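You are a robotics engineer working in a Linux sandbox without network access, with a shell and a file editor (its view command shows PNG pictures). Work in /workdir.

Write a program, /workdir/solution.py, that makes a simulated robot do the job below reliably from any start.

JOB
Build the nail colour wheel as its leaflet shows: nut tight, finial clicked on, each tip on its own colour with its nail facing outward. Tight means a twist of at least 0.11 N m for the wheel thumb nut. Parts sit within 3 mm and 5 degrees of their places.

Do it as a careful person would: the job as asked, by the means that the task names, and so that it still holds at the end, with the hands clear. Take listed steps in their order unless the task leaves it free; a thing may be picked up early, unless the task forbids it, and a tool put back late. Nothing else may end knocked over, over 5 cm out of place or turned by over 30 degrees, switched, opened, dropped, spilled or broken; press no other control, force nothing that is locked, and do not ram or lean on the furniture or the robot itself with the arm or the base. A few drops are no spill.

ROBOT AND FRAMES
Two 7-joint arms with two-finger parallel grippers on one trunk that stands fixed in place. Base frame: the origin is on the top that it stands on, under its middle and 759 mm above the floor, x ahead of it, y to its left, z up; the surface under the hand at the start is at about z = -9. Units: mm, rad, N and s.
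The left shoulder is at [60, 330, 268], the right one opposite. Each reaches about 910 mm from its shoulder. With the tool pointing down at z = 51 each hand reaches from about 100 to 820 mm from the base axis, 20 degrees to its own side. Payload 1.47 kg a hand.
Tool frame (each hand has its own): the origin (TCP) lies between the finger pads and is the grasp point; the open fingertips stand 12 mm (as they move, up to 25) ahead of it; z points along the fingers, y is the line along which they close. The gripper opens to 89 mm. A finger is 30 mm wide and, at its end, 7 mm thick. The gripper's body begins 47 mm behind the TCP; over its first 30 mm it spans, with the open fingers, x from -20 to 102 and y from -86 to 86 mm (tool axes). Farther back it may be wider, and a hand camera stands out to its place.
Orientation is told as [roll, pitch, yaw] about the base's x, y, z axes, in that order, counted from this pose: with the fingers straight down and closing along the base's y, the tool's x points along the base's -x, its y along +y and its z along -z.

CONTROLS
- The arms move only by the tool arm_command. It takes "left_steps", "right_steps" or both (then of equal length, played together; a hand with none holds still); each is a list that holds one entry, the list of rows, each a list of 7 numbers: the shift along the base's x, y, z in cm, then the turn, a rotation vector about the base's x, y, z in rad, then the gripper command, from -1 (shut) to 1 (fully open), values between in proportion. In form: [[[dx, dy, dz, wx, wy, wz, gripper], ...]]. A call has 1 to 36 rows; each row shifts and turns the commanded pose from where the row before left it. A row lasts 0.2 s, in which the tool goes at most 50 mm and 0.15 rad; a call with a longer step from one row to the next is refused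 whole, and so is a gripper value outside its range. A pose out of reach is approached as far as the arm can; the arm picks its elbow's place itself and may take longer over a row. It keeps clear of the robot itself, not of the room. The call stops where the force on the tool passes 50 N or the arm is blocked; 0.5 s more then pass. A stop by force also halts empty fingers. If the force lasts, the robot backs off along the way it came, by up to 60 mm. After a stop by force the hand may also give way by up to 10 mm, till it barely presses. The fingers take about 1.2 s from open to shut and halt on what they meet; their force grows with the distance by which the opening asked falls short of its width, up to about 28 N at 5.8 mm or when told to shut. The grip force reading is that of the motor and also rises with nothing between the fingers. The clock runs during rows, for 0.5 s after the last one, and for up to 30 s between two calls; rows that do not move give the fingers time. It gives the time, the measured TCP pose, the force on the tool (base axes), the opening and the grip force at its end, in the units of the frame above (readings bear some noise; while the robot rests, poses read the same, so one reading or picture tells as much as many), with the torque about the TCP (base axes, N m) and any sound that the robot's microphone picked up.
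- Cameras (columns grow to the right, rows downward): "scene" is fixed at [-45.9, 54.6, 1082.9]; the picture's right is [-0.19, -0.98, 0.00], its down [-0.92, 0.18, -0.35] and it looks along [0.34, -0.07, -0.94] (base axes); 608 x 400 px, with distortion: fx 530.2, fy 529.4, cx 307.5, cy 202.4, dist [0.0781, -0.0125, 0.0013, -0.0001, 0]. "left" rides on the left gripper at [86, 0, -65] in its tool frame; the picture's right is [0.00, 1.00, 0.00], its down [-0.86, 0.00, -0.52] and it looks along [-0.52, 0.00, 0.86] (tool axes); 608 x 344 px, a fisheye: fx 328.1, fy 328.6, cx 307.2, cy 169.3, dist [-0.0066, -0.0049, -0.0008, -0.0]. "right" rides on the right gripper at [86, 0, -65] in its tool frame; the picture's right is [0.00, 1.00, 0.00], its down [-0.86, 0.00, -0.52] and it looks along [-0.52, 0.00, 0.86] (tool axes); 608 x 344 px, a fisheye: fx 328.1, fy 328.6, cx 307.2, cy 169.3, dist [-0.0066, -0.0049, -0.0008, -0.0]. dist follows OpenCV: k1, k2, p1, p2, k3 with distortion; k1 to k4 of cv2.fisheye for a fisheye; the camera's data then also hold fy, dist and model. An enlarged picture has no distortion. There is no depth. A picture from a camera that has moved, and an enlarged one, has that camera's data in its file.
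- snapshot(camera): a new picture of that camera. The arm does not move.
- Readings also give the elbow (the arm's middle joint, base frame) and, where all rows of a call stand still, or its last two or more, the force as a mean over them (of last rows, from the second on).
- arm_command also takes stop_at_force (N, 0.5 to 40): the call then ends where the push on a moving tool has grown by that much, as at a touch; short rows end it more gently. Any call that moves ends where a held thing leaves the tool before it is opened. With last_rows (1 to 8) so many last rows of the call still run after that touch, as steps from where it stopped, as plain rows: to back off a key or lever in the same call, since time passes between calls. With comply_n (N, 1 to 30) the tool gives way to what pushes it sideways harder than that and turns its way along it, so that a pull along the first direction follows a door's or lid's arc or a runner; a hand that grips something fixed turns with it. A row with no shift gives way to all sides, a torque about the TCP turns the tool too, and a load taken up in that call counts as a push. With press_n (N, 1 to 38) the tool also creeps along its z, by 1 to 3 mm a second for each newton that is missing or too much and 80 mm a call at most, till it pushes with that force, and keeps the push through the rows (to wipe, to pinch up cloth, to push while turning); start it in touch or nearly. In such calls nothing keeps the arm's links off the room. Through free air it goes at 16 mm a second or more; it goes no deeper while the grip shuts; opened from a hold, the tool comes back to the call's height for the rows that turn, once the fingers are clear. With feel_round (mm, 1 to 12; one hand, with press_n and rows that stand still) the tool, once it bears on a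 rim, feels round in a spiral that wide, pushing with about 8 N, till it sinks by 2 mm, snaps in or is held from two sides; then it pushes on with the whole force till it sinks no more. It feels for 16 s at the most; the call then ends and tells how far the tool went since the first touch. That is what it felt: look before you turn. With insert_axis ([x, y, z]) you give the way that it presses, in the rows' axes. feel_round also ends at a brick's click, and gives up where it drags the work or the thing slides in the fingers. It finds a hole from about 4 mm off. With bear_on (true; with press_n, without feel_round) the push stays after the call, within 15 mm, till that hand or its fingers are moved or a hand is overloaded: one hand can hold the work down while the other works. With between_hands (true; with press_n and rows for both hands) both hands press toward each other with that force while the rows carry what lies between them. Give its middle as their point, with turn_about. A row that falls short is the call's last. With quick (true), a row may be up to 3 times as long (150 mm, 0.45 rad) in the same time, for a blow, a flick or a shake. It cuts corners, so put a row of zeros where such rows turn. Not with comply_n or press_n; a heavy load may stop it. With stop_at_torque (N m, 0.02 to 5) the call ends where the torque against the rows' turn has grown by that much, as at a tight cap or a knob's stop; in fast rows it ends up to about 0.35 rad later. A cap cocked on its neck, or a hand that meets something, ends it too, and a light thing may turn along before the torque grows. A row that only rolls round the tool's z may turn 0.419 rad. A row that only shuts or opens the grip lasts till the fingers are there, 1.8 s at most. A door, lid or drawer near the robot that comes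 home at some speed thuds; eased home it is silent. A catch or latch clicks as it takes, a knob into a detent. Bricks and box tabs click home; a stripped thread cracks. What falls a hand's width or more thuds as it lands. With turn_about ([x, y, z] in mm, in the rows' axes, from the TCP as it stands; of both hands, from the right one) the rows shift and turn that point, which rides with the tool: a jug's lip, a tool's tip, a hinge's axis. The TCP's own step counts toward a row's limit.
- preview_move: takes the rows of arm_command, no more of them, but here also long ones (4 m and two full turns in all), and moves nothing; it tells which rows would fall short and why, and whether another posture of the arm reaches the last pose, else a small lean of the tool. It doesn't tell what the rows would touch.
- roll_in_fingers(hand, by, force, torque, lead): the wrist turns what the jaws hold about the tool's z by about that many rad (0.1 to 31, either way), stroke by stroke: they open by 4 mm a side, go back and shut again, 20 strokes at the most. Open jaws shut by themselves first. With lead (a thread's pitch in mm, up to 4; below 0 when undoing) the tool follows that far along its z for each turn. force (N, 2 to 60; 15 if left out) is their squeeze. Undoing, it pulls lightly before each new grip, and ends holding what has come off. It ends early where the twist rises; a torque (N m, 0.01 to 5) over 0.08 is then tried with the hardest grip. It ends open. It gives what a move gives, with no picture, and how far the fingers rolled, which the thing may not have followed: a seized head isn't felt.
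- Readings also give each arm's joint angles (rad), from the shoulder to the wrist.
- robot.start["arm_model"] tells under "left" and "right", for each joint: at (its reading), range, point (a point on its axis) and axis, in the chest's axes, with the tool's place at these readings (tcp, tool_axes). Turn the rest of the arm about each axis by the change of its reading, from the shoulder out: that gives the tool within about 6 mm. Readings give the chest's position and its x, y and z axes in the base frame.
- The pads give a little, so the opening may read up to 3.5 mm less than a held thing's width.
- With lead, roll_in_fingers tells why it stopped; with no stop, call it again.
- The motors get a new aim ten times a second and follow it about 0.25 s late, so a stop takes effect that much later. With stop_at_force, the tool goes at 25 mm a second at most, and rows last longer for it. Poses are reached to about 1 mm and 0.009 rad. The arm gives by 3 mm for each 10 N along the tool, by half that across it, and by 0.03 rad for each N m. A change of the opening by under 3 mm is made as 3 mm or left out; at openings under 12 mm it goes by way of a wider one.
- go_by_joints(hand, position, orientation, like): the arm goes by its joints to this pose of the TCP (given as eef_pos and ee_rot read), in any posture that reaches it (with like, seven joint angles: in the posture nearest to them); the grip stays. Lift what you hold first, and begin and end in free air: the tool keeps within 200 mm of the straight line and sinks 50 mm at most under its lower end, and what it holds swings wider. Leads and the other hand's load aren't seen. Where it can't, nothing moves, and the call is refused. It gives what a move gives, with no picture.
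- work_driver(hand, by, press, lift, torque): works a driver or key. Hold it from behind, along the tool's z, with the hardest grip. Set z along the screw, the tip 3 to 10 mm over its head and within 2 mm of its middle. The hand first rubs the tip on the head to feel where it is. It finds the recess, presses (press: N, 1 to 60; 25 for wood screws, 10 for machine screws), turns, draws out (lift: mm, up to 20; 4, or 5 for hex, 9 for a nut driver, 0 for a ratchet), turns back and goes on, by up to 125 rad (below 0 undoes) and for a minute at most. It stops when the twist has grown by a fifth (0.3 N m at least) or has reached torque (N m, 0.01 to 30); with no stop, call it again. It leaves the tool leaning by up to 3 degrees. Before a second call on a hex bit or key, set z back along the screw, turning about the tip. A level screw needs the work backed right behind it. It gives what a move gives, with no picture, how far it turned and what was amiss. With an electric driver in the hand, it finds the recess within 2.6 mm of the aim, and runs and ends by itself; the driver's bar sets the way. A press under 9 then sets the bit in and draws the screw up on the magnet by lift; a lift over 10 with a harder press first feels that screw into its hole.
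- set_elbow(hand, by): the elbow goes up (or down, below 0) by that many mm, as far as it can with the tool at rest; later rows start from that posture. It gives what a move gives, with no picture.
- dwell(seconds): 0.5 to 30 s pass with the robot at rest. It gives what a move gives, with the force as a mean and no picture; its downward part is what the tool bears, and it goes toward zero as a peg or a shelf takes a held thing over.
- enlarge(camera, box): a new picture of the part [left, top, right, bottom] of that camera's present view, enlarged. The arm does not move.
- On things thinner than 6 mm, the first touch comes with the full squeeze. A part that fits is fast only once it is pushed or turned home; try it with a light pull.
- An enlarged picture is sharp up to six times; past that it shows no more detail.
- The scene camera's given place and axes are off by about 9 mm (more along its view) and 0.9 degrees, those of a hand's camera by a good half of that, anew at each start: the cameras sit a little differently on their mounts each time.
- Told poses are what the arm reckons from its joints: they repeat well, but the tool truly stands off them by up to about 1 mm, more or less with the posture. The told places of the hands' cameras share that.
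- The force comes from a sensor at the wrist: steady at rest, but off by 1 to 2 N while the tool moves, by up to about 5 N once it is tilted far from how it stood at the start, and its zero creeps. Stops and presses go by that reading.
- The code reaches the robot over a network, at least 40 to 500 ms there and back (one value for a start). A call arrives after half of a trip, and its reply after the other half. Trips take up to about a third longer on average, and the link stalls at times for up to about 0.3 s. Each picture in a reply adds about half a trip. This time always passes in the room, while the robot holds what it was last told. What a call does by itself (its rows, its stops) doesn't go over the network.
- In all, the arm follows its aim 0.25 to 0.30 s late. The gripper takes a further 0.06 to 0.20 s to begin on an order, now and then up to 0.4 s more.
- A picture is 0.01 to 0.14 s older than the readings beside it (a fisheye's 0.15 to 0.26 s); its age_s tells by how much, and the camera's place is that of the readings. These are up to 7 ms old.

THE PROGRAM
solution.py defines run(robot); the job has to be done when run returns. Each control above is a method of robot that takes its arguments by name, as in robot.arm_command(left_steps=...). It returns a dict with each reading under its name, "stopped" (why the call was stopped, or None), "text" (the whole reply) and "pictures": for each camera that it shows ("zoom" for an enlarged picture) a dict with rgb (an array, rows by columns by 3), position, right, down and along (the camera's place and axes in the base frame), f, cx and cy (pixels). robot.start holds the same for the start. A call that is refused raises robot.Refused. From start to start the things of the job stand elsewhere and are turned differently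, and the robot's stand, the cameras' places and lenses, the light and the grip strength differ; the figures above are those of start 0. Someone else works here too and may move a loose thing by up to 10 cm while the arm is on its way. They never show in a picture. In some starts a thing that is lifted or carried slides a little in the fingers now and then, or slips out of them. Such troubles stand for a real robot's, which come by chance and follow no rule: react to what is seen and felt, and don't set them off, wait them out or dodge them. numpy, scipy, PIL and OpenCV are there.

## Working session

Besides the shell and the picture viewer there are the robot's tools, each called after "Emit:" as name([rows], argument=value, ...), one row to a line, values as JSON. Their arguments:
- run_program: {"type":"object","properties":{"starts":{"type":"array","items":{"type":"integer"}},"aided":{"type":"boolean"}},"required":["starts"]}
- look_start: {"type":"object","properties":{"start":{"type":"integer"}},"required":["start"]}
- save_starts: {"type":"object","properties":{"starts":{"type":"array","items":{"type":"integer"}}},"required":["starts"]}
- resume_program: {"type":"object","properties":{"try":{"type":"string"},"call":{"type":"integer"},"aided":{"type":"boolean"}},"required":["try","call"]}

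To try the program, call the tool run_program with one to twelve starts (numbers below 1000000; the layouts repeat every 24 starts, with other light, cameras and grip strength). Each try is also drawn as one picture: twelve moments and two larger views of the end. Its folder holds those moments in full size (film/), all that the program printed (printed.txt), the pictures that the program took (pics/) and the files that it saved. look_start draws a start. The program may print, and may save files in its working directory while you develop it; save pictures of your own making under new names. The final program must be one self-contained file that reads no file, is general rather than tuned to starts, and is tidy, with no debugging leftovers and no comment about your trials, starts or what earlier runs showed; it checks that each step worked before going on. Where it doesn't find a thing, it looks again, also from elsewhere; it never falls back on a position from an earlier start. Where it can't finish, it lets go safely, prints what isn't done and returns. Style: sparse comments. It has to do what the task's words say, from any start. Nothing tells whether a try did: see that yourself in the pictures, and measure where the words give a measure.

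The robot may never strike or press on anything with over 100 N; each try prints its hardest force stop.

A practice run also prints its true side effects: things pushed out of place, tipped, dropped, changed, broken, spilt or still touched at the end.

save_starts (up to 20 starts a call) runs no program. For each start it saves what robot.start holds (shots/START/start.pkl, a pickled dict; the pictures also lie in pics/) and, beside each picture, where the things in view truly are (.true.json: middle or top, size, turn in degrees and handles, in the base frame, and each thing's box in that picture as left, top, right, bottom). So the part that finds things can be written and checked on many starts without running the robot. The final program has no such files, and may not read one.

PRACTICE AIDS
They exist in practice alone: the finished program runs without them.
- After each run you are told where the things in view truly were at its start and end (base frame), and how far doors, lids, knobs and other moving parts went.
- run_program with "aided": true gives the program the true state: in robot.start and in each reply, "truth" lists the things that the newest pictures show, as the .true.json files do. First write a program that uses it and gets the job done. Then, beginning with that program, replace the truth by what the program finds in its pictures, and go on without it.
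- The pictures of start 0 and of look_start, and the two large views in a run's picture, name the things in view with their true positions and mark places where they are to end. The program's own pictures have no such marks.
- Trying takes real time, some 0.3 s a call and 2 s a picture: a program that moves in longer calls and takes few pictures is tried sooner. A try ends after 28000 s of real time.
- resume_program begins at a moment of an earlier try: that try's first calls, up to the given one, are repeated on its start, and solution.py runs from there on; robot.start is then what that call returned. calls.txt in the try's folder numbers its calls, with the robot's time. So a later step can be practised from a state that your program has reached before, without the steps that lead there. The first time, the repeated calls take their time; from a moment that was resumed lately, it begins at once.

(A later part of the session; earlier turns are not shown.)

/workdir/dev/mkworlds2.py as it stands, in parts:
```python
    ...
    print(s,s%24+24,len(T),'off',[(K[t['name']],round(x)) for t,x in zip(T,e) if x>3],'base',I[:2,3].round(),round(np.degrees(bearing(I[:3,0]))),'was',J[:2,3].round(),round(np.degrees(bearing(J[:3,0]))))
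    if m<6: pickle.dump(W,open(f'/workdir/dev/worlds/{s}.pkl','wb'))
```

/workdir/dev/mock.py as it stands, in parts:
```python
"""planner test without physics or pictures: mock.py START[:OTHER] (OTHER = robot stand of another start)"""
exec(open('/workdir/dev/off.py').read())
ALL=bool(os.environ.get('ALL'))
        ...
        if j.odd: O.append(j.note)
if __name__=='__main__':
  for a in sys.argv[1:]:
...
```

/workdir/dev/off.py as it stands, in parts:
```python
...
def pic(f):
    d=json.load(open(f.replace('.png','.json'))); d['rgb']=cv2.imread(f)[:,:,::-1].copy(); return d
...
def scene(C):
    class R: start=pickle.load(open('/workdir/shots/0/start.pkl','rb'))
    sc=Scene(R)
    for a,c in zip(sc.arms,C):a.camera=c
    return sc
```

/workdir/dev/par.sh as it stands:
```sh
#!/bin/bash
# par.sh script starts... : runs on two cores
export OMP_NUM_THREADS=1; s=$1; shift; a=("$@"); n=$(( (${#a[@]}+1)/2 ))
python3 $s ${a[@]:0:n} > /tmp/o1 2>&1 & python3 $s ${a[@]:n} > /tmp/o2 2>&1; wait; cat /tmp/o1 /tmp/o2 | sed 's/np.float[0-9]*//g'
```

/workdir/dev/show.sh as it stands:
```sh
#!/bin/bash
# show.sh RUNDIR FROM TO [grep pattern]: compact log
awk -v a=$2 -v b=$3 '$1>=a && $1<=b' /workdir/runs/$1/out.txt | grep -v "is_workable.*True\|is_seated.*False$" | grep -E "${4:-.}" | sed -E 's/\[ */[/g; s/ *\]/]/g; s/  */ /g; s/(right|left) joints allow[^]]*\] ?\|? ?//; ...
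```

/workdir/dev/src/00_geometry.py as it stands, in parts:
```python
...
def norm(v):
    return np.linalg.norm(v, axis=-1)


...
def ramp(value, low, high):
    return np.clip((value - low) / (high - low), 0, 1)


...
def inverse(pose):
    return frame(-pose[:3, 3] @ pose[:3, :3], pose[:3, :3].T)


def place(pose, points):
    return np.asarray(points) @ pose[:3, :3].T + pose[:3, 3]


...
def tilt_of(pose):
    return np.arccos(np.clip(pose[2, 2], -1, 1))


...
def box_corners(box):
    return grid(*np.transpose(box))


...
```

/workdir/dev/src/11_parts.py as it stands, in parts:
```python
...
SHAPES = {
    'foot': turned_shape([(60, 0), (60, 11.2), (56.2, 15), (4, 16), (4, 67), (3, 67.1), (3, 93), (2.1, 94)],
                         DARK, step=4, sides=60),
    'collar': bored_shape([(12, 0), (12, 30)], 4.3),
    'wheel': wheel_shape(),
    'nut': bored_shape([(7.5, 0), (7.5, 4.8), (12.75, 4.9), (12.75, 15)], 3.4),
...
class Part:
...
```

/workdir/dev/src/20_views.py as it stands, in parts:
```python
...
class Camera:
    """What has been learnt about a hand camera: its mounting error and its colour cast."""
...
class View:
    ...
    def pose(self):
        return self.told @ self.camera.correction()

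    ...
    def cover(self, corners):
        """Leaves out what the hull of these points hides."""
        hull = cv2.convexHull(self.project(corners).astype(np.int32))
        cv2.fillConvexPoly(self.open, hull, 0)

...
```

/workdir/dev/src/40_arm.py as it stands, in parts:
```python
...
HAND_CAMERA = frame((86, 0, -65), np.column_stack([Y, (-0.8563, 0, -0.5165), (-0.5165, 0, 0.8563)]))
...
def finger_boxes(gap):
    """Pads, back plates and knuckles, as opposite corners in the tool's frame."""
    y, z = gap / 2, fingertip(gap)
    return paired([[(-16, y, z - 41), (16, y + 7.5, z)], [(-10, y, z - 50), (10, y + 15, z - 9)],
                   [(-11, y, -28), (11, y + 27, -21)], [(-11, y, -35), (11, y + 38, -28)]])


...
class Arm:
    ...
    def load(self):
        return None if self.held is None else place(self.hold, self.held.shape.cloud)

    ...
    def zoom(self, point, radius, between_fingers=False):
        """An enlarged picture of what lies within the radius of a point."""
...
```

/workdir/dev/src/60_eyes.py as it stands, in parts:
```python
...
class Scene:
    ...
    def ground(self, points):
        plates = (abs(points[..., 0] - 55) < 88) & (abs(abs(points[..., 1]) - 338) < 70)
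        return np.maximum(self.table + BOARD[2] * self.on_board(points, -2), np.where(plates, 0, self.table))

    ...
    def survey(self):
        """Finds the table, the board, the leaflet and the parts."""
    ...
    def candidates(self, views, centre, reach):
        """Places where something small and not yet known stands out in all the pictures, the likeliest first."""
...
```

Emit:
run_program(starts=[48,49,53,54,55,56,58,62,64,65,71,101], aided=true)

```text
start 48: the program ran to its end; ended at 622 s after 318 calls; force stops 0; side effects: none; picture: runs/022_start48/film.png
truly, at the start (base frame, mm): wheel foot middle [414.0, -269.0, 49.0], turned -52.0 degrees; wheel collar middle [302.0, -351.0, 6.0], turned -37.0 degrees; shade wheel middle [191.0, -100.0, 13.0], turned 133.0 degrees; shade tip middle [722.0, -409.0, 27.0], turned 3.0 degrees; shade tip middle [736.0, -595.0, 19.0], turned 41.0 degrees; shade tip middle [386.0, -440.0, 3.0], turned -44.0 degrees; shade tip middle [697.0, -444.0, 27.0], turned 93.0 degrees; shade tip middle [625.0, -453.0, 27.0], turned 79.0 degrees; shade tip middle [798.0, -386.0, 3.0], turned 149.0 degrees; shade tip middle [503.0, -608.0, 19.0], turned -33.0 degrees; shade tip middle [728.0, -474.0, 27.0], turned -40.0 degrees; shade tip middle [560.0, -576.0, 19.0], turned 153.0 degrees; shade tip middle [481.0, -406.0, 27.0], turned 133.0 degrees; wheel thumb nut middle [271.0, -205.0, 10.0], turned -79.0 degrees; wheel finial middle [331.0, -128.0, 14.0], turned 148.0 degrees; colour wheel leaflet middle [546.0, -73.0, 127.0], turned -42.0 degrees
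truly, at the end (base frame, mm): wheel foot middle [414.0, -269.0, 49.0], turned -52.0 degrees; wheel collar middle [302.0, -351.0, 6.0], turned -37.0 degrees; shade wheel middle [191.0, -100.0, 13.0], turned 133.0 degrees; shade tip middle [722.0, -409.0, 27.0], turned 3.0 degrees; shade tip middle [736.0, -595.0, 19.0], turned 41.0 degrees; shade tip middle [386.0, -440.0, 3.0], turned -44.0 degrees; shade tip middle [697.0, -444.0, 27.0], turned 93.0 degrees; shade tip middle [625.0, -453.0, 27.0], turned 79.0 degrees; shade tip middle [798.0, -386.0, 3.0], turned 149.0 degrees; shade tip middle [503.0, -608.0, 19.0], turned -33.0 degrees; shade tip middle [728.0, -474.0, 27.0], turned -40.0 degrees; shade tip middle [560.0, -576.0, 19.0], turned 153.0 degrees; shade tip middle [481.0, -406.0, 27.0], turned 133.0 degrees; wheel thumb nut middle [271.0, -205.0, 10.0], turned -79.0 degrees; wheel finial middle [331.0, -128.0, 14.0], turned 148.0 degrees; wheel board middle [418.0, -278.0, -2.0], turned -38.0 degrees
Stopped: no clear way for the arm
Not in place: foot, collar, wheel, nut, finial, teal, green, yellow, orange, red, black, brown, pink, purple, blue

start 49: the program did not end by itself; ended at 108 s after 76 calls; force stops 0; side effects: none; picture: runs/022_start49/film.png
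truly, at the start (base frame, mm): wheel foot middle [514.0, 343.0, 53.0], turned -105.0 degrees; wheel collar middle [362.0, 122.0, 21.0], turned -40.0 degrees; shade wheel middle [261.0, 71.0, 17.0], turned 42.0 degrees; shade tip middle [609.0, 427.0, 30.0], turned 18.0 degrees; shade tip middle [766.0, 449.0, 30.0], turned -112.0 degrees; shade tip middle [606.0, 519.0, 30.0], turned 180.0 degrees; shade tip middle [552.0, 198.0, 22.0], turned 85.0 degrees; shade tip middle [658.0, 245.0, 6.0], turned 46.0 degrees; shade tip middle [720.0, 554.0, 30.0], turned -146.0 degrees; shade tip middle [777.0, 336.0, 22.0], turned 136.0 degrees; shade tip middle [457.0, 237.0, 30.0], turned 157.0 degrees; shade tip middle [763.0, 358.0, 6.0], turned 73.0 degrees; shade tip middle [595.0, 251.0, 30.0], turned -35.0 degrees; wheel thumb nut middle [516.0, 169.0, 9.0], turned -119.0 degrees; wheel finial middle [336.0, 241.0, 18.0], turned 59.0 degrees; colour wheel leaflet middle [403.0, 521.0, 130.0], turned 42.0 degrees
truly, at the end (base frame, mm): wheel foot middle [514.0, 343.0, 53.0], turned -105.0 degrees; wheel collar middle [362.0, 122.0, 21.0], turned -40.0 degrees; shade wheel middle [261.0, 71.0, 17.0], turned 42.0 degrees; shade tip middle [609.0, 427.0, 30.0], turned 18.0 degrees; shade tip middle [766.0, 449.0, 30.0], turned -112.0 degrees; shade tip middle [606.0, 519.0, 30.0], turned 180.0 degrees; shade tip middle [552.0, 198.0, 22.0], turned 85.0 degrees; shade tip middle [658.0, 245.0, 6.0], turned 46.0 degrees; shade tip middle [720.0, 554.0, 30.0], turned -146.0 degrees; shade tip middle [777.0, 336.0, 22.0], turned 136.0 degrees; shade tip middle [457.0, 237.0, 30.0], turned 157.0 degrees; shade tip middle [763.0, 358.0, 6.0], turned 73.0 degrees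; shade tip middle [595.0, 251.0, 30.0], turned -35.0 degrees; wheel thumb nut middle [516.0, 169.0, 9.0], turned -119.0 degrees; wheel finial middle [336.0, 241.0, 18.0], turned 59.0 degrees; nail drill bit middle [166.0, 875.0, 25.0], turned to -0.0 degrees (shut 0.0, open 360.0)
truly, parts that move: nail drill bit turns from 0 (shut) to 360 (open) degrees: -0 at the start, -0 to -0 on the way, -0 at the end

start 53: the simulator could not run this start; take another

start 54: the program did not end by itself; ended at 100 s after 74 calls; force stops 0; side effects: none; picture: runs/022_start54/film.png
truly, at the start (base frame, mm): wheel foot middle [594.0, 315.0, 46.0], turned -149.0 degrees; wheel collar middle [506.0, 390.0, 14.0], turned -2.0 degrees; shade wheel middle [768.0, 501.0, 10.0], turned 35.0 degrees; shade tip middle [481.0, 270.0, 24.0], turned 63.0 degrees; shade tip middle [207.0, 133.0, 16.0], turned -94.0 degrees; shade tip middle [419.0, 308.0, 24.0], turned 67.0 degrees; shade tip middle [376.0, 179.0, 24.0], turned -39.0 degrees; shade tip middle [604.0, 432.0, 24.0], turned 19.0 degrees; shade tip middle [323.0, 143.0, 24.0], turned 35.0 degrees; shade tip middle [232.0, 292.0, 0.0], turned 31.0 degrees; shade tip middle [454.0, 319.0, 24.0], turned -72.0 degrees; shade tip middle [185.0, 309.0, 16.0], turned -21.0 degrees; shade tip middle [554.0, 416.0, 24.0], turned 163.0 degrees; wheel thumb nut middle [622.0, 489.0, 4.0], turned -150.0 degrees; wheel finial middle [747.0, 339.0, 11.0], turned -161.0 degrees; colour wheel leaflet middle [658.0, 122.0, 124.0], turned -148.0 degrees
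truly, at the end (base frame, mm): wheel foot middle [594.0, 315.0, 46.0], turned -149.0 degrees; wheel collar middle [506.0, 390.0, 14.0], turned -2.0 degrees; shade wheel middle [768.0, 501.0, 10.0], turned 35.0 degrees; shade tip middle [481.0, 270.0, 24.0], turned 63.0 degrees; shade tip middle [207.0, 133.0, 16.0], turned -94.0 degrees; shade tip middle [419.0, 308.0, 24.0], turned 67.0 degrees; shade tip middle [376.0, 179.0, 24.0], turned -39.0 degrees; shade tip middle [604.0, 432.0, 24.0], turned 19.0 degrees; shade tip middle [323.0, 143.0, 24.0], turned 35.0 degrees; shade tip middle [232.0, 292.0, 0.0], turned 31.0 degrees; shade tip middle [454.0, 319.0, 24.0], turned -72.0 degrees; shade tip middle [185.0, 309.0, 16.0], turned -21.0 degrees; shade tip middle [554.0, 416.0, 24.0], turned 163.0 degrees; wheel thumb nut middle [622.0, 489.0, 4.0], turned -150.0 degrees; wheel finial middle [747.0, 339.0, 11.0], turned -161.0 degrees

start 55: the program ran to its end; ended at 2302 s after 1299 calls; force stops 0; side effects: none; picture: runs/022_start55/film.png
truly, at the start (base frame, mm): wheel foot middle [333.0, -361.0, 48.0], turned -11.0 degrees; wheel collar middle [271.0, -243.0, 17.0], turned -174.0 degrees; shade wheel middle [137.0, -106.0, 13.0], turned -39.0 degrees; shade tip middle [697.0, -409.0, 27.0], turned 99.0 degrees; shade tip middle [520.0, -595.0, 19.0], turned 114.0 degrees; shade tip middle [661.0, -368.0, 27.0], turned -92.0 degrees; shade tip middle [403.0, -240.0, 27.0], turned 136.0 degrees; shade tip middle [561.0, -365.0, 27.0], turned 28.0 degrees; shade tip middle [490.0, -359.0, 27.0], turned 34.0 degrees; shade tip middle [689.0, -561.0, 19.0], turned 2.0 degrees; shade tip middle [475.0, -396.0, 27.0],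 turned -59.0 degrees; shade tip middle [490.0, -628.0, 19.0], turned 165.0 degrees; shade tip middle [597.0, -339.0, 27.0], turned -101.0 degrees; wheel thumb nut middle [329.0, -192.0, 10.0], turned 5.0 degrees; wheel finial middle [418.0, -126.0, 6.0], turned 83.0 degrees; colour wheel leaflet middle [493.0, -38.0, 127.0], turned -36.0 degrees
truly, at the end (base frame, mm): wheel foot middle [393.0, -311.0, 49.0], turned -19.0 degrees; wheel collar middle [394.0, -311.0, 33.0], turned 174.0 degrees; shade wheel middle [393.0, -311.0, 59.0], turned -26.0 degrees; shade tip middle [365.0, -369.0, 78.0], turned -27.0 degrees; shade tip middle [404.0, -375.0, 78.0], turned 10.0 degrees; shade tip middle [439.0, -356.0, 78.0], turned 45.0 degrees; shade tip middle [457.0, -321.0, 78.0], turned 82.0 degrees; shade tip middle [450.0, -282.0, 78.0], turned 118.0 degrees; shade tip middle [421.0, -254.0, 78.0], turned 155.0 degrees; shade tip middle [382.0, -249.0, 78.0], turned -170.0 degrees; shade tip middle [347.0, -267.0, 78.0], turned -134.0 degrees; shade tip middle [330.0, -303.0, 78.0], turned -99.0 degrees; shade tip middle [337.0, -342.0, 78.0], turned -62.0 degrees; wheel thumb nut middle [393.0, -311.0, 78.0], turned -144.0 degrees; wheel finial middle [393.0, -311.0, 103.0], turned 46.0 degrees
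Trying again: the finial has moved
Trying again: the finial is no longer in its place
The colour wheel is built.

start 56: the simulator could not run this start; take another

start 58: the program did not end by itself; ended at 177 s after 110 calls; force stops 0; side effects: none; picture: runs/022_start58/film.png
truly, at the start (base frame, mm): wheel foot middle [306.0, 361.0, 47.0], turned 50.0 degrees; wheel collar middle [431.0, 387.0, 15.0], turned -66.0 degrees; shade wheel middle [556.0, 565.0, 11.0], turned 16.0 degrees; shade tip middle [196.0, -24.0, 25.0], turned -167.0 degrees; shade tip middle [229.0, 288.0, 25.0], turned 138.0 degrees; shade tip middle [183.0, 64.0, 25.0], turned 88.0 degrees; shade tip middle [128.0, 47.0, 25.0], turned 164.0 degrees; shade tip middle [219.0, 15.0, 25.0], turned -98.0 degrees; shade tip middle [142.0, 153.0, 25.0], turned -161.0 degrees; shade tip middle [187.0, 235.0, 25.0], turned -68.0 degrees; shade tip middle [228.0, 144.0, 25.0], turned 116.0 degrees; wheel thumb nut middle [337.0, 235.0, 8.0], turned 14.0 degrees; wheel finial middle [376.0, 128.0, 4.0], turned -100.0 degrees; colour wheel leaflet middle [564.0, 168.0, 125.0], turned -130.0 degrees; wheel board middle [374.0, 314.0, -4.0], turned -131.0 degrees; gel polish bottle middle [523.0, -334.0, 163.0], turned 145.0 degrees
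truly, at the end (base frame, mm): wheel foot middle [306.0, 361.0, 47.0], turned 50.0 degrees; wheel collar middle [431.0, 387.0, 15.0], turned -66.0 degrees; shade wheel middle [556.0, 565.0, 11.0], turned 16.0 degrees; shade tip middle [196.0, -24.0, 25.0], turned -167.0 degrees; shade tip middle [53.0, 213.0, 17.0], turned 45.0 degrees; shade tip middle [229.0, 288.0, 25.0], turned 138.0 degrees; shade tip middle [183.0, 64.0, 25.0], turned 88.0 degrees; shade tip middle [128.0, 47.0, 25.0], turned 164.0 degrees; shade tip middle [219.0, 15.0, 25.0], turned -98.0 degrees; shade tip middle [142.0, 153.0, 25.0], turned -161.0 degrees; shade tip middle [187.0, 235.0, 25.0], turned -68.0 degrees; shade tip middle [-22.0, 131.0, 17.0], turned 178.0 degrees; shade tip middle [228.0, 144.0, 25.0], turned 116.0 degrees; wheel thumb nut middle [337.0, 235.0, 8.0], turned 14.0 degrees; wheel finial middle [376.0, 128.0, 4.0], turned -100.0 degrees; client towel middle [94.0, -152.0, 22.0], its own corners [[-8.0, -127.0, -5.0], [127.0, -148.0, -5.0], [232.0, -215.0, -5.0], [0.0, -104.0, 21.0]], 19% lying open

start 62: the program did not end by itself; ended at 117 s after 76 calls; force stops 0; side effects: none; picture: runs/022_start62/film.png
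truly, at the start (base frame, mm): wheel foot middle [447.0, -228.0, 49.0], turned -37.0 degrees; wheel collar middle [311.0, -189.0, 17.0], turned 29.0 degrees; shade wheel middle [160.0, -85.0, 13.0], turned 115.0 degrees; shade tip middle [513.0, -356.0, 27.0], turned 12.0 degrees; shade tip middle [706.0, -609.0, 19.0], turned -160.0 degrees; shade tip middle [425.0, -331.0, 27.0], turned 42.0 degrees; shade tip middle [554.0, -405.0, 27.0], turned 0.0 degrees; shade tip middle [511.0, -476.0, 3.0], turned -35.0 degrees; shade tip middle [745.0, -383.0, 27.0], turned -117.0 degrees; shade tip middle [500.0, -582.0, 19.0], turned -79.0 degrees; shade tip middle [536.0, -308.0, 27.0], turned 80.0 degrees; shade tip middle [529.0, -543.0, 19.0], turned 135.0 degrees; shade tip middle [587.0, -333.0, 27.0], turned 77.0 degrees; wheel thumb nut middle [379.0, -294.0, 10.0], turned 134.0 degrees; wheel finial middle [381.0, -49.0, 6.0], turned 40.0 degrees; colour wheel leaflet middle [582.0, -48.0, 127.0], turned -37.0 degrees
truly, at the end (base frame, mm): wheel foot middle [447.0, -228.0, 49.0], turned -37.0 degrees; wheel collar middle [311.0, -189.0, 17.0], turned 29.0 degrees; shade wheel middle [160.0, -85.0, 13.0], turned 115.0 degrees; shade tip middle [513.0, -356.0, 27.0], turned 12.0 degrees; shade tip middle [706.0, -609.0, 19.0], turned -160.0 degrees; shade tip middle [425.0, -331.0, 27.0], turned 42.0 degrees; shade tip middle [554.0, -405.0, 27.0], turned 0.0 degrees; shade tip middle [511.0, -476.0, 3.0], turned -35.0 degrees; shade tip middle [745.0, -383.0, 27.0], turned -117.0 degrees; shade tip middle [500.0, -582.0, 19.0], turned -79.0 degrees; shade tip middle [536.0, -308.0, 27.0], turned 80.0 degrees; shade tip middle [529.0, -543.0, 19.0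], turned 135.0 degrees; shade tip middle [587.0, -333.0, 27.0], turned 77.0 degrees; wheel thumb nut middle [379.0, -294.0, 10.0], turned 134.0 degrees; wheel finial middle [381.0, -49.0, 6.0], turned 40.0 degrees

start 64: the program ran to its end; ended at 2211 s after 1057 calls; force stops 0; side effects: none; picture: runs/022_start64/film.png
truly, at the start (base frame, mm): wheel foot middle [370.0, -295.0, 53.0], turned 60.0 degrees; wheel collar middle [293.0, -370.0, 21.0], turned -118.0 degrees; shade wheel middle [134.0, -102.0, 17.0], turned -43.0 degrees; shade tip middle [405.0, -458.0, 31.0], turned 87.0 degrees; shade tip middle [484.0, -598.0, 23.0], turned 90.0 degrees; shade tip middle [477.0, -367.0, 31.0], turned 171.0 degrees; shade tip middle [222.0, -248.0, 31.0], turned 87.0 degrees; shade tip middle [234.0, -295.0, 31.0], turned 2.0 degrees; shade tip middle [598.0, -414.0, 31.0], turned -28.0 degrees; shade tip middle [533.0, -511.0, 31.0], turned 65.0 degrees; shade tip middle [628.0, -444.0, 31.0], turned -41.0 degrees; shade tip middle [654.0, -609.0, 23.0], turned -81.0 degrees; shade tip middle [446.0, -472.0, 31.0], turned 7.0 degrees; wheel thumb nut middle [258.0, -217.0, 14.0], turned 5.0 degrees; wheel finial middle [480.0, -224.0, 10.0], turned 58.0 degrees; colour wheel leaflet middle [461.0, -61.0, 131.0], turned -43.0 degrees
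truly, at the end (base frame, mm): wheel foot middle [385.0, -281.0, 53.0], turned 60.0 degrees; wheel collar middle [385.0, -281.0, 37.0], turned -96.0 degrees; shade wheel middle [385.0, -281.0, 63.0], turned -162.0 degrees; shade tip middle [365.0, -220.0, 82.0], turned -161.0 degrees; shade tip middle [333.0, -243.0, 82.0], turned -124.0 degrees; shade tip middle [321.0, -281.0, 82.0], turned -88.0 degrees; shade tip middle [333.0, -318.0, 82.0], turned -53.0 degrees; shade tip middle [365.0, -341.0, 82.0], turned -18.0 degrees; shade tip middle [405.0, -341.0, 82.0], turned 17.0 degrees; shade tip middle [437.0, -318.0, 82.0], turned 55.0 degrees; shade tip middle [449.0, -280.0, 82.0], turned 90.0 degrees; shade tip middle [436.0, -243.0, 82.0], turned 126.0 degrees; shade tip middle [404.0, -220.0, 82.0], turned 164.0 degrees; wheel thumb nut middle [385.0, -281.0, 82.0], turned -6.0 degrees; wheel finial middle [385.0, -281.0, 107.0], turned 143.0 degrees
The colour wheel is built.

start 65: the program ran to its end; ended at 2294 s after 1314 calls; force stops 0; side effects: none; picture: runs/022_start65/film.png
truly, at the start (base frame, mm): wheel foot middle [256.0, -321.0, 53.0], turned -136.0 degrees; wheel collar middle [520.0, -383.0, 22.0], turned -82.0 degrees; shade wheel middle [154.0, -135.0, 18.0], turned -73.0 degrees; shade tip middle [408.0, -356.0, 32.0], turned 142.0 degrees; shade tip middle [461.0, -607.0, 24.0], turned 85.0 degrees; shade tip middle [433.0, -457.0, 32.0], turned 164.0 degrees; shade tip middle [641.0, -382.0, 32.0], turned -108.0 degrees; shade tip middle [569.0, -447.0, 32.0], turned -49.0 degrees; shade tip middle [478.0, -465.0, 32.0], turned 52.0 degrees; shade tip middle [549.0, -609.0, 8.0], turned -39.0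 degrees; shade tip middle [598.0, -480.0, 32.0], turned 144.0 degrees; shade tip middle [653.0, -595.0, 32.0], turned 77.0 degrees; shade tip middle [502.0, -486.0, 32.0], turned 137.0 degrees; wheel thumb nut middle [410.0, -406.0, 15.0], turned 148.0 degrees; wheel finial middle [376.0, -106.0, 13.0], turned 65.0 degrees; colour wheel leaflet middle [554.0, -116.0, 132.0], turned -40.0 degrees
truly, at the end (base frame, mm): wheel foot middle [283.0, -210.0, 54.0], turned -139.0 degrees; wheel collar middle [283.0, -210.0, 38.0], turned -152.0 degrees; shade wheel middle [283.0, -210.0, 64.0], turned -75.0 degrees; shade tip middle [222.0, -227.0, 83.0], turned -76.0 degrees; shade tip middle [243.0, -259.0, 83.0], turned -38.0 degrees; shade tip middle [279.0, -274.0, 83.0], turned -2.0 degrees; shade tip middle [317.0, -264.0, 83.0], turned 33.0 degrees; shade tip middle [342.0, -233.0, 83.0], turned 69.0 degrees; shade tip middle [344.0, -194.0, 83.0], turned 104.0 degrees; shade tip middle [323.0, -161.0, 83.0], turned 142.0 degrees; shade tip middle [286.0, -146.0, 83.0], turned 178.0 degrees; shade tip middle [248.0, -157.0, 83.0], turned -146.0 degrees; shade tip middle [224.0, -187.0, 83.0], turned -110.0 degrees; wheel thumb nut middle [283.0, -210.0, 83.0], turned -116.0 degrees; wheel finial middle [283.0, -210.0, 108.0], turned -72.0 degrees
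The colour wheel is built.

start 71: the program ran to its end; ended at 550 s after 370 calls; force stops 0; side effects: none; picture: runs/022_start71/film.png
truly, at the start (base frame, mm): wheel foot middle [402.0, -229.0, 46.0], turned -14.0 degrees; wheel collar middle [290.0, -284.0, 14.0], turned 137.0 degrees; shade wheel middle [180.0, -177.0, 10.0], turned 121.0 degrees; shade tip middle [683.0, -349.0, 24.0], turned -21.0 degrees; shade tip middle [562.0, -680.0, 16.0], turned 20.0 degrees; shade tip middle [779.0, -421.0, 24.0], turned -114.0 degrees; shade tip middle [742.0, -497.0, 24.0], turned -67.0 degrees; shade tip middle [595.0, -405.0, 24.0], turned -11.0 degrees; shade tip middle [572.0, -371.0, 24.0], turned 97.0 degrees; shade tip middle [553.0, -549.0, 16.0], turned 21.0 degrees; shade tip middle [566.0, -495.0, 24.0], turned 33.0 degrees; shade tip middle [779.0, -573.0, 16.0], turned 146.0 degrees; shade tip middle [505.0, -371.0, 24.0], turned -45.0 degrees; wheel thumb nut middle [432.0, -374.0, 7.0], turned 138.0 degrees; wheel finial middle [362.0, -54.0, 7.0], turned 63.0 degrees; colour wheel leaflet middle [585.0, -90.0, 124.0], turned -37.0 degrees
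truly, at the end (base frame, mm): wheel foot middle [402.0, -229.0, 46.0], turned -14.0 degrees; wheel collar middle [290.0, -284.0, 14.0], turned 137.0 degrees; shade wheel middle [180.0, -177.0, 10.0], turned 121.0 degrees; shade tip middle [683.0, -349.0, 24.0], turned -21.0 degrees; shade tip middle [562.0, -680.0, 16.0], turned 20.0 degrees; shade tip middle [779.0, -421.0, 24.0], turned -114.0 degrees; shade tip middle [742.0, -497.0, 24.0], turned -67.0 degrees; shade tip middle [595.0, -405.0, 24.0], turned -11.0 degrees; shade tip middle [572.0, -371.0, 24.0], turned 97.0 degrees; shade tip middle [553.0, -549.0, 16.0], turned 21.0 degrees; shade tip middle [566.0, -495.0, 24.0], turned 33.0 degrees; shade tip middle [779.0, -573.0, 16.0], turned 146.0 degrees; shade tip middle [505.0, -371.0, 24.0], turned -45.0 degrees; wheel thumb nut middle [432.0, -374.0, 7.0], turned 138.0 degrees; wheel finial middle [362.0, -54.0, 7.0], turned 63.0 degrees; wheel board middle [437.0, -284.0, -5.0], turned -37.0 degrees
Stopped: no clear way for the arm
Not in place: foot, collar, wheel, nut, finial, teal, green, yellow, orange, red, black, brown, pink, purple, blue

start 101: the simulator could not run this start; take another
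```

```bash
cd /workdir; for s in 49 54 58 62; do echo == $s; tail -12 runs/022_start$s/out.txt | grep -v '^ *[~^]*$' | cut -c1-200 | tail -6; cat runs/022_start$s/printed.txt | tail -3; done; for s in 48 71; do echo == $s; W=170 dev/show.sh 022_start$s 0 999 | head -24; done; tail -qn1 runs/022_start{55,64,65}/out.txt
```

```text
== 49
   0      0 survey 
   4     10  * set_ [134.  753.9 369.3] F [ 2.   0.3 -0.3] left hand out of reach, approached as far as the arm can: row 1
  31     48  * set_ [404.  169.5 481.2] F [ 0.6  1.  -0.4] left hand out of reach, approached as far as the arm can: row 1
  41     62  * set_ [133.3 753.9 371.1] F [ 1.9  0.2 -0.1] left hand out of reach, approached as far as the arm can: row 1
  76    106  * set_ [ 133.4 -753.5  371. ] F [ 0.4  0.3 -0.3] right hand out of reach, approached as far as the arm can: row 1
== 54
   0      0 survey 
  39     56  * set_ [134.  753.7 371.3] F [ 0.6 -0.3  0. ] left hand out of reach, approached as far as the arm can: row 1
  74     99  * set_ [ 133.3 -753.5  371.1] F [-0.1  0.5  0.4] right hand out of reach, approached as far as the arm can: row 1
== 58
  76     92  hunt 
  85    134   examine l [196. -24.  26.] -> red[196.5 -24.4  25.9]t0 0.62 err[ 0.5 -0.4  0.9] yaw0.1 T0
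  94    146   examine l [219.  15.  27.] -> blue[218.9  15.   26.1]t0 0.62 err[-0.1  0.   1.1] yaw0.4 T0
 103    155    * set_ [ 29.1 129.9 201.1] F [ 0.6 -0.4 -0.2] left hand out of reach, approached as far as the arm can: row 1
 104    156   examine l [128.  47.  26.] -> teal[128.7  46.9  25.4]t0 0.61 err[ 0.7 -0.1  0.4] yaw-0.6 T0
 108    167    * set_ [134.3 754.6 369.1] F [ 0.9 -1.1 -0.3] left hand out of reach, approached as far as the arm can: row 1
== 62
   0      0 survey 
   3      4  * set_ [ 292.8 -434.4  369.7] F [-0.1  0.  -0.2] right hand out of reach, approached as far as the arm can: row 1
   5     11  * set_ [ 133.  -753.6  370.1] F [ 0.4 -0.3  0.3] right hand out of reach, approached as far as the arm can: row 1
  41     67  * set_ [133.4 753.6 370.9] F [ 0.1 -0.2  0. ] left hand out of reach, approached as far as the arm can: row 1
  76    116  * set_ [ 133.4 -753.5  370.8] F [ 0.3 -0.5  0.2] right hand out of reach, approached as far as the arm can: row 1
== 48
 0 0 survey 
 4 9 * set_ [133.1 -753.6 369.9] F [1 -0.2 -1.3] right hand out of reach, approached as far as the arm can: row 1
 31 51 * set_ [404.6 169.5 480.7] F [-0.2 0.5 -0.1] left hand out of reach, approached as far as the arm can: row 1
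 41 65 * set_ [132.9 753.7 370.5] F [-0.3 0.4 -0.1] left hand out of reach, approached as far as the arm can: row 1
 64 94 * set_ [368.9 37.5 470.6] F [0.9 0.9 -0.1] right hand out of reach, approached as far as the arm can: row 1
 68 101 * set_ [404.4 -169.3 480.6] F [0.2 -1.1 -1.3] right hand out of reach, approached as far as the arm can: row 1
 78 116 * set_ [133.5 -753.4 370] F [1.3 0 -1.5] right hand out of reach, approached as far as the arm can: row 1
 78 118 hunt 
 87 160 examine r [502 -609 22] -> purple[503.1 -608.5 19.3]t0 0.5 err[0.1 -0.5 0.3] yaw-0.1 T0
 90 166 * set_ [642.6 -597.8 127.5] F [-0.1 0.2 0.2] right hand out of reach, approached as far as the arm can: row 1
 97 178 examine r [736 -597 19] -> orange[736 -595 19.5]t0 0.47 err[-0 -0 0.5] yaw0.2 T0
 106 192 examine r [559 -577 22] -> brown[560.6 -575.9 19.3]t0 0.52 err[0.6 0.1 0.3] yaw0.6 T0
 115 216 examine r [726 -475 32] -> pink[728.3 -474.3 28.1]t0 0.53 err[0.3 -0.3 1.1] yaw1.0 T0
 124 289 examine r [696 -446 31] -> green[698.4 -445.1 28.1]t0 0.58 err[1.4 -1.1 1.1] yaw-0.4 T0
 133 305 * set_ [307.2 -492.3 114.6] F [0 0.2 -0.3] right hand out of reach, approached as far as the arm can: row 1
 134 306 examine r [386 -441 6] -> yellow[385.6 -440.4 3.8]t92 0.7 err[-0.4 -0.4 0.8] T92
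 143 324 examine r [721 -410 31] -> red[722.4 -409.7 28]t0 0.58 err[0.4 -0.7 1] yaw0.5 T0
 152 337 examine r [481 -407 30] -> black[481.4 -406.2 27.9]t0 0.65 err[0.4 -0.2 0.9] yaw-0.5 T0
 161 351 examine r [799 -388 5] -> blue[798.6 -386.2 4.5]t91 0.74 err[0.6 -0.2 1.5] T91
 170 369 * set_ [283.5 -337.7 207.1] F [0.1 0.4 -0.2] right hand out of reach, approached as far as the arm can: row 1
 171 371 examine r [304 -353 4] -> collar[301.6 -350.9 5.7]t90 0.2 err[-0.4 0.1 -0.3] T90
 180 387 examine r [271 -205 11] -> nut[271.2 -204.2 11.1]t0 0.64 err[0.2 0.8 1.1] T0
 186 398 * set_ [240.6 -103.7 126.7] F [0.2 0.4 -0.3] right hand out of reach, approached as far as the arm can: row 1
 190 406 * set_ [236.7 -126.3 126.5] F [0.1 0.2 -0.1] right hand out of reach, approached as far as the arm can: row 1
== 71
 0 0 survey 
 39 51 * set_ [133.2 753.8 369.9] F [0.5 0.3 0.3] left hand out of reach, approached as far as the arm can: row 1
 74 88 * set_ [133.3 -753.7 371.2] F [-0.1 0.1 0.2] right hand out of reach, approached as far as the arm can: row 1
 74 90 hunt 
 83 130 * set_ [470.2 -660 125.3] F [0.2 -0.3 0.2] right hand out of reach, approached as far as the arm can: row 1
 84 132 examine r [562 -681 16] -> orange[562.5 -680.4 15.9]t0 0.62 err[0.5 -0.4 -0.1] yaw0.0 T0
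 93 142 examine r [780 -573 15] -> brown[779.5 -573.2 15.8]t0 0.62 err[0.5 -0.2 -0.2] yaw-0.2 T0
 96 146 * set_ [704.7 -604.9 108.8] F [0.5 0.6 0.2] right hand out of reach, approached as far as the arm can: row 1
 103 155 examine r [744 -497 22] -> green[742.8 -496.9 23.9]t0 0.65 err[0.8 0.1 -0.1] yaw-0.0 T0
 112 167 examine r [566 -495 24] -> pink[566.6 -495.4 24.2]t0 0.66 err[0.6 -0.4 0.2] yaw0.9 T0
 121 187 examine r [779 -421 23] -> yellow[779.2 -421.3 24.2]t0 0.67 err[0.2 -0.3 0.2] yaw-0.5 T0
 130 228 examine r [595 -405 23] -> teal[595.1 -405.2 24.1]t0 0.64 err[0.1 -0.2 0.1] yaw-0.7 T0
 139 241 examine r [431 -374 7] -> nut[432.5 -374.1 6.8]t0 0.69 err[0.5 -0.1 -0.2] T0
 148 255 examine r [572 -371 24] -> blue[572 -370.9 24]t0 0.67 err[-0 0.1 -0] yaw-0.3 T0
 151 259 * set_ [413.8 -349.7 134] F [0.5 0.3 0.2] right hand out of reach, approached as far as the arm can: row 1
 158 268 examine r [505 -371 25] -> black[505.6 -370.6 24.1]t0 0.69 err[0.6 0.4 0.1] yaw-0.1 T0
 164 276 * set_ [666.8 -441.4 132.2] F [0.4 -0.2 0.1] right hand out of reach, approached as far as the arm can: row 1
 168 282 examine r [683 -349 23] -> red[683.1 -349.1 23.7]t0 0.63 err[0.1 -0.1 -0.3] yaw-0.4 T0
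 174 294 * set_ [369.3 -234.9 123.1] F [0.4 0.1 0.2] right hand out of reach, approached as far as the arm can: row 1
 178 299 * set_ [263.3 -396.1 100.7] F [0 -0.6 1] right hand out of reach, approached as far as the arm can: row 1
 179 301 examine r [290 -284 14] -> collar[289.9 -283.8 14]t0 0.3 err[-0.1 0.2 -0] T0
 187 317 * set_ [104.9 -110.6 254.9] F [0.6 0.1 0.4] left hand out of reach, approached as far as the arm can: row 1
 198 332 examine l [-26 -262 -1] -> 0.23 
 208 345 examine l [361 -53 1] -> finial[361.3 -53.3 7.7]t180 0.7 err[-0.7 0.7 0.7] T180
1299   2302 real 3536.1
1057   2211 real 3314.6
1314   2294 real 3516.03
```

```bash
cd /workdir && sed -i 's/grep -v "is_workable.\*True/grep -v "\\* set_ \\|is_workable.*True/' dev/show.sh; W=220 dev/show.sh 022_start48 181 999; echo; W=220 dev/show.sh 022_start71 209 999; ls runs/022_start49; tail -3 runs/022_start49/calls.txt | cut -c1-200; free -m; nproc
```

```text
 191 408 examine r [331 -127 17] -> finial[331.3 -128.1 15.1]t79 0.59 err[0.3 -0.1 1.1] T79
 200 426 examine r [345 9 20] -> 0.19 
 211 448 examine r [386 -445 24] -> yellow[386.1 -441.1 4.3]t92 0.62 err[0.1 -1.1 1.3] T92
 220 465 examine r [660 -587 -0] -> 0.14 
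 220 465 seek 
 241 499 hunt 
 272 545 examine l [161 -211 -1] -> 0.11 
 282 562 examine l [54 -126 5] -> 0.14 
 291 577 hunt 
 302 600 examine l [150 -386 9] -> 0.23 
 315 617 examine l [135 -265 -0] -> 0.14 
 316 617 !! NoWay no clear way for the arm in ['seek', 'look', 'use', 'travel'] ([-1.31, 546.61, 108.66, 0.38, -0.0, -0.0], array([-1.3, -0.5, 2.5, 1.9, 0.3, 0.9, 0.2]))
 316 617 recover 
 318 621 real 1266.92

 218 362 examine l [196 24 -4] -> 0.14 
 228 377 examine l [145 -270 8] -> 0.19 
 245 409 examine r [140 264 -1] -> 0.22 
 245 409 seek 
 270 443 hunt 
 298 477 examine l [142 -269 -10] -> 0.19 
 318 493 examine l [92 -267 26] -> 0.2 
 333 509 hunt 
 346 529 examine l [130 -320 21] -> 0.12 
 367 547 examine l [22 -255 12] -> 0.16 
 368 547 !! NoWay no clear way for the arm in ['seek', 'look', 'use', 'travel'] ([-1.47, 463.12, 168.86, -1.73, 0.54, -0.0], array([0.4, 0.3, 1 , 2 , 0.3, 1.1, -2]))
 368 547 recover 
 370 550 real 1288.49
calls.txt
film
film.png
out.txt
pics
printed.txt
solution.py
74 101.8 s enlarge
75 106.3 s arm_command
76 107.6 s set_elbow
               total        used        free      shared  buff/cache   available
Mem:            3984         344        3429          13         438        3640
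Swap:              0           0           0
2
```

```bash
cd /workdir && cat > dev/survey2.py <<'E'
"""survey2.py RUN...: replays the survey of a run offline; lists true parts that no candidate hits"""
exec(open('/workdir/dev/off.py').read())
import resource
def replay(run):
    sc=scene([Camera(),Camera()]);fs=sorted(glob.glob(f'/workdir/runs/{run}/pics/*zoom.png'),key=lambda f:int(os.path.basename(f).split('_')[0]))
    N=int(os.environ.get('N',22));V=[View(pic(f),sc.arms[i//N].camera) for i,f in enumerate(fs[:2*N])]
    for v in V:
        for b in finger_boxes(89): v.cover(place(v.told@inverse(HAND_CAMERA),box_corners(b)))
    sc.sweep=lambda:V;sc.hunt=lambda views,*a:setattr(sc,'args',(views,*a));sc.survey();return sc
if __name__=='__main__':
  for run in sys.argv[1:]:
    t0=time.time();sc=replay(run);t1=time.time();m1=resource.getrusage(0).ru_maxrss//1024;C=np.array(sc.candidates(*sc.args))
    s=int(run.split('start')[1]);f=f'/workdir/dev/worlds/{s}.pkl';W=pickle.load(open(f if os.path.exists(f) else f'/workdir/dev/worlds/{s%24+24}.pkl','rb'))
    M=sc.leaflet.pose@inverse(W['leaflet']);T=np.array([place(M,Part(k,p).middle) for k,p in W['parts'].items() if k not in('foot','wheel')])
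    D=norm((T[:,None]-C)[...,:2])
    print(run,f'{t1-t0:.0f}+{time.time()-t1:.0f}s',m1,resource.getrusage(0).ru_maxrss//1024,'MB ranks',sorted(D.argmin(1)[D.min(1)<12].tolist())[-4:],'of',len(C),'missed',T[D.min(1)>=12].round().tolist(),'false',C[D.min(0)>=12][:4].round().tolist(),flush=True)
E
dev/par.sh dev/survey2.py 022_start48 022_start71 022_start49 022_start58
```

```text
022_start48 19+25s 743 743 MB ranks [9, 10, 12, 18] of 27 missed [] false [[380.0, 44.0, 30.0], [345.0, 9.0, 20.0], [660.0, -587.0, -0.0], [79.0, -275.0, 6.0]]
022_start71 18+25s 1088 1088 MB ranks [9, 10, 11, 17] of 28 missed [] false [[-26.0, -262.0, -1.0], [196.0, 24.0, -4.0], [147.0, -266.0, 7.0], [141.0, 264.0, -1.0]]
022_start49 19+24s 771 771 MB ranks [9, 10, 12, 13] of 24 missed [[776.0, 334.0, 23.0]] false [[309.0, 334.0, 12.0], [460.0, 456.0, 20.0], [365.0, 34.0, 1.0], [667.0, 576.0, 4.0]]
022_start58 18+24s 1036 1036 MB ranks [8, 9, 11, 18] of 29 missed [] false [[-22.0, 131.0, 18.0], [109.0, 249.0, -2.0], [526.0, 267.0, 16.0], [143.0, 372.0, 5.0]]
```

View /tmp/m.png

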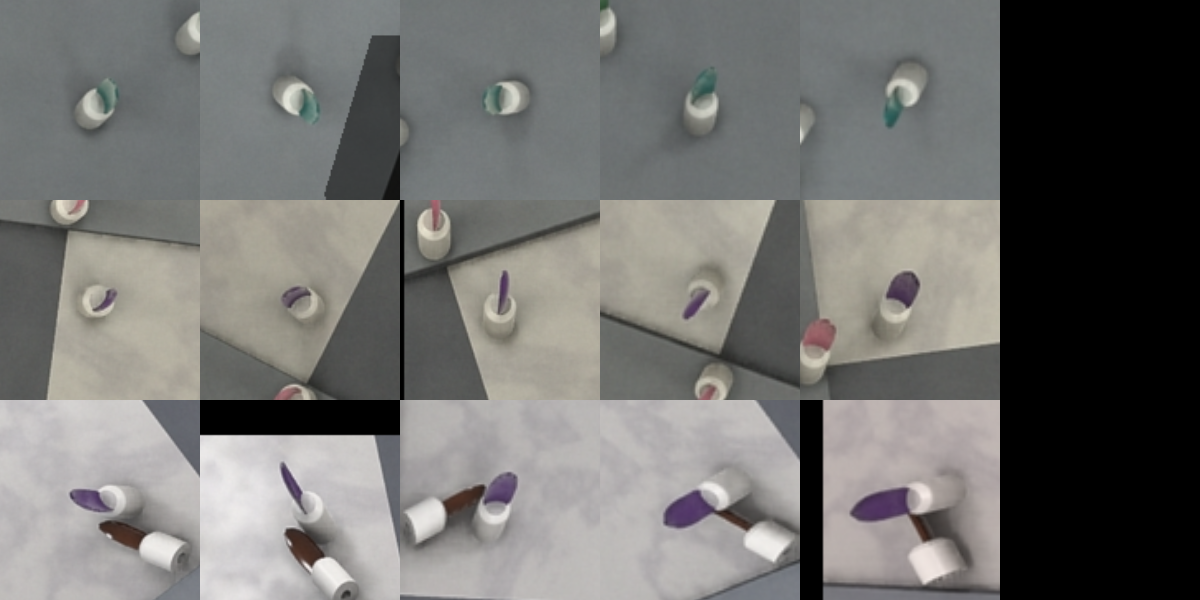

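```bash
cd /workdir && cat > /tmp/d.py <<'E'
exec(open('/workdir/dev/survey2.py').read().split("if __name__")[0])
_ps=paint_share;_rf=rough_fit;L=[]
def paint_share(*a):
    global last;last=_ps(*a);return last
def rough_fit(kind,views,point):
    f=_rf(kind,views,point);L.append((kind,f.score/max(ramp(last,0,.8),1e-6),last,len(views),place(f.pose,SHAPES[kind].middle),place(f.pose,SHAPES[kind].cloud),point,np.degrees(tilt_of(f.pose))));return f
for run in sys.argv[1:]:
    L.clear();sc=replay(run);sc.candidates(*sc.args)
    s=int(run.split('start')[1]);W=pickle.load(open(f'/workdir/dev/worlds/{s%24+24}.pkl','rb'))
    M=sc.leaflet.pose@inverse(W['leaflet']);P=[Part(k,M@p) for k,p in W['parts'].items() if k not in('foot','wheel')]
    R=[];used=set()
    for p in P:
        ks=[i for i,l in enumerate(L) if norm((l[4]-p.middle)[:2])<20];used|=set(ks);ks=[i for i in ks if L[i][0]==p.kind]
        if ks: R.append(max((L[i] for i in ks),key=lambda l:l[1]*l[2]))
    f=lambda l:f"{l[0][0]}{l[1]:.2f}/{l[2]:.2f}/n{l[3]}/h{(l[5][:,2]-sc.ground(l[5])).min():.0f}/t{l[7]:.0f}"
    print(run,'T',*map(f,sorted(R,key=lambda l:l[1]*l[2])[:3]),'| F',*map(f,sorted((l for i,l in enumerate(L) if i not in used),key=lambda l:-l[1]*l[2])[:6]),flush=True)
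E
dev/par.sh /tmp/d.py 022_start{48,71,49,58,54,62,55,64}
```

```text
022_start48 T t0.40/0.21/n4/h-0/t3 t0.34/0.54/n4/h0/t2 t0.38/0.53/n4/h1/t3 | F t0.30/0.63/n4/h8/t5 t0.14/0.78/n4/h15/t91 t0.20/0.49/n4/h-12/t91 t0.18/0.51/n4/h-6/t112 t0.13/0.70/n4/h-8/t80 t0.23/0.34/n4/h-12/t92
022_start71 T t0.35/0.31/n4/h0/t2 t0.46/0.48/n4/h-1/t1 t0.37/0.74/n4/h-0/t0 | F t0.26/0.86/n4/h-2/t102 t0.26/0.53/n4/h-11/t89 t0.20/0.65/n4/h-4/t109 t0.16/0.75/n4/h-10/t67 t0.18/0.51/n4/h-16/t113 t0.27/0.33/n4/h-6/t91
022_start49 T n0.19/0.68/n4/h-4/t6 t0.39/0.33/n4/h-9/t1 t0.43/0.62/n4/h-0/t0 | F t0.42/0.78/n4/h-3/t70 t0.21/0.85/n4/h-5/t7 t0.23/0.53/n4/h-11/t91 t0.24/0.38/n4/h-18/t75 t0.08/0.98/n4/h-6/t91 t0.20/0.36/n4/h2/t99
022_start58 T t0.36/0.24/n4/h1/t3 t0.41/0.56/n4/h1/t0 t0.39/0.62/n4/h-0/t1 | F t0.44/0.56/n4/h1/t1 t0.25/0.54/n4/h-5/t87 t0.17/0.79/n2/h15/t91 t0.22/0.54/n4/h-3/t92 t0.16/0.72/n3/h-6/t74 t0.24/0.49/n4/h-14/t91
022_start54 T t0.36/0.59/n4/h1/t2 t0.43/0.54/n4/h0/t1 n0.27/0.86/n4/h-1/t91 | F t0.37/0.60/n4/h-21/t82 t0.21/0.81/n1/h3/t102 t0.16/0.74/n2/h0/t97 t0.12/1.00/n4/h-10/t93 t0.20/0.47/n4/h-12/t93 t0.15/0.59/n4/h-5/t96
022_start62 T t0.35/0.20/n4/h2/t1 t0.42/0.33/n4/h1/t2 t0.36/0.40/n4/h1/t2 | F t0.13/0.67/n4/h3/t9 t0.21/0.39/n4/h-14/t99 t0.10/0.78/n4/h-3/t10 t0.27/0.25/n4/h-14/t88 t0.15/0.34/n4/h-13/t88 t0.19/0.26/n4/h-11/t93
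022_start55 T t0.43/0.52/n3/h0/t1 t0.38/0.62/n4/h1/t1 t0.47/0.51/n4/h0/t1 | F t0.34/0.71/n1/h22/t85 t0.29/0.81/n1/h9/t97 t0.28/0.82/n4/h-14/t92 t0.32/0.58/n3/h3/t77 t0.20/0.56/n4/h-6/t94 t0.23/0.42/n4/h-7/t93
022_start64 T t0.43/0.46/n4/h0/t1 t0.32/0.70/n4/h-3/t6 t0.57/0.42/n4/h1/t1 | F t0.25/0.74/n4/h-11/t95 t0.23/0.44/n4/h-11/t79 t0.15/0.64/n3/h6/t4 t0.22/0.43/n4/h-4/t89 t0.13/0.69/n4/h-4/t101 t0.25/0.30/n2/h21/t108
```

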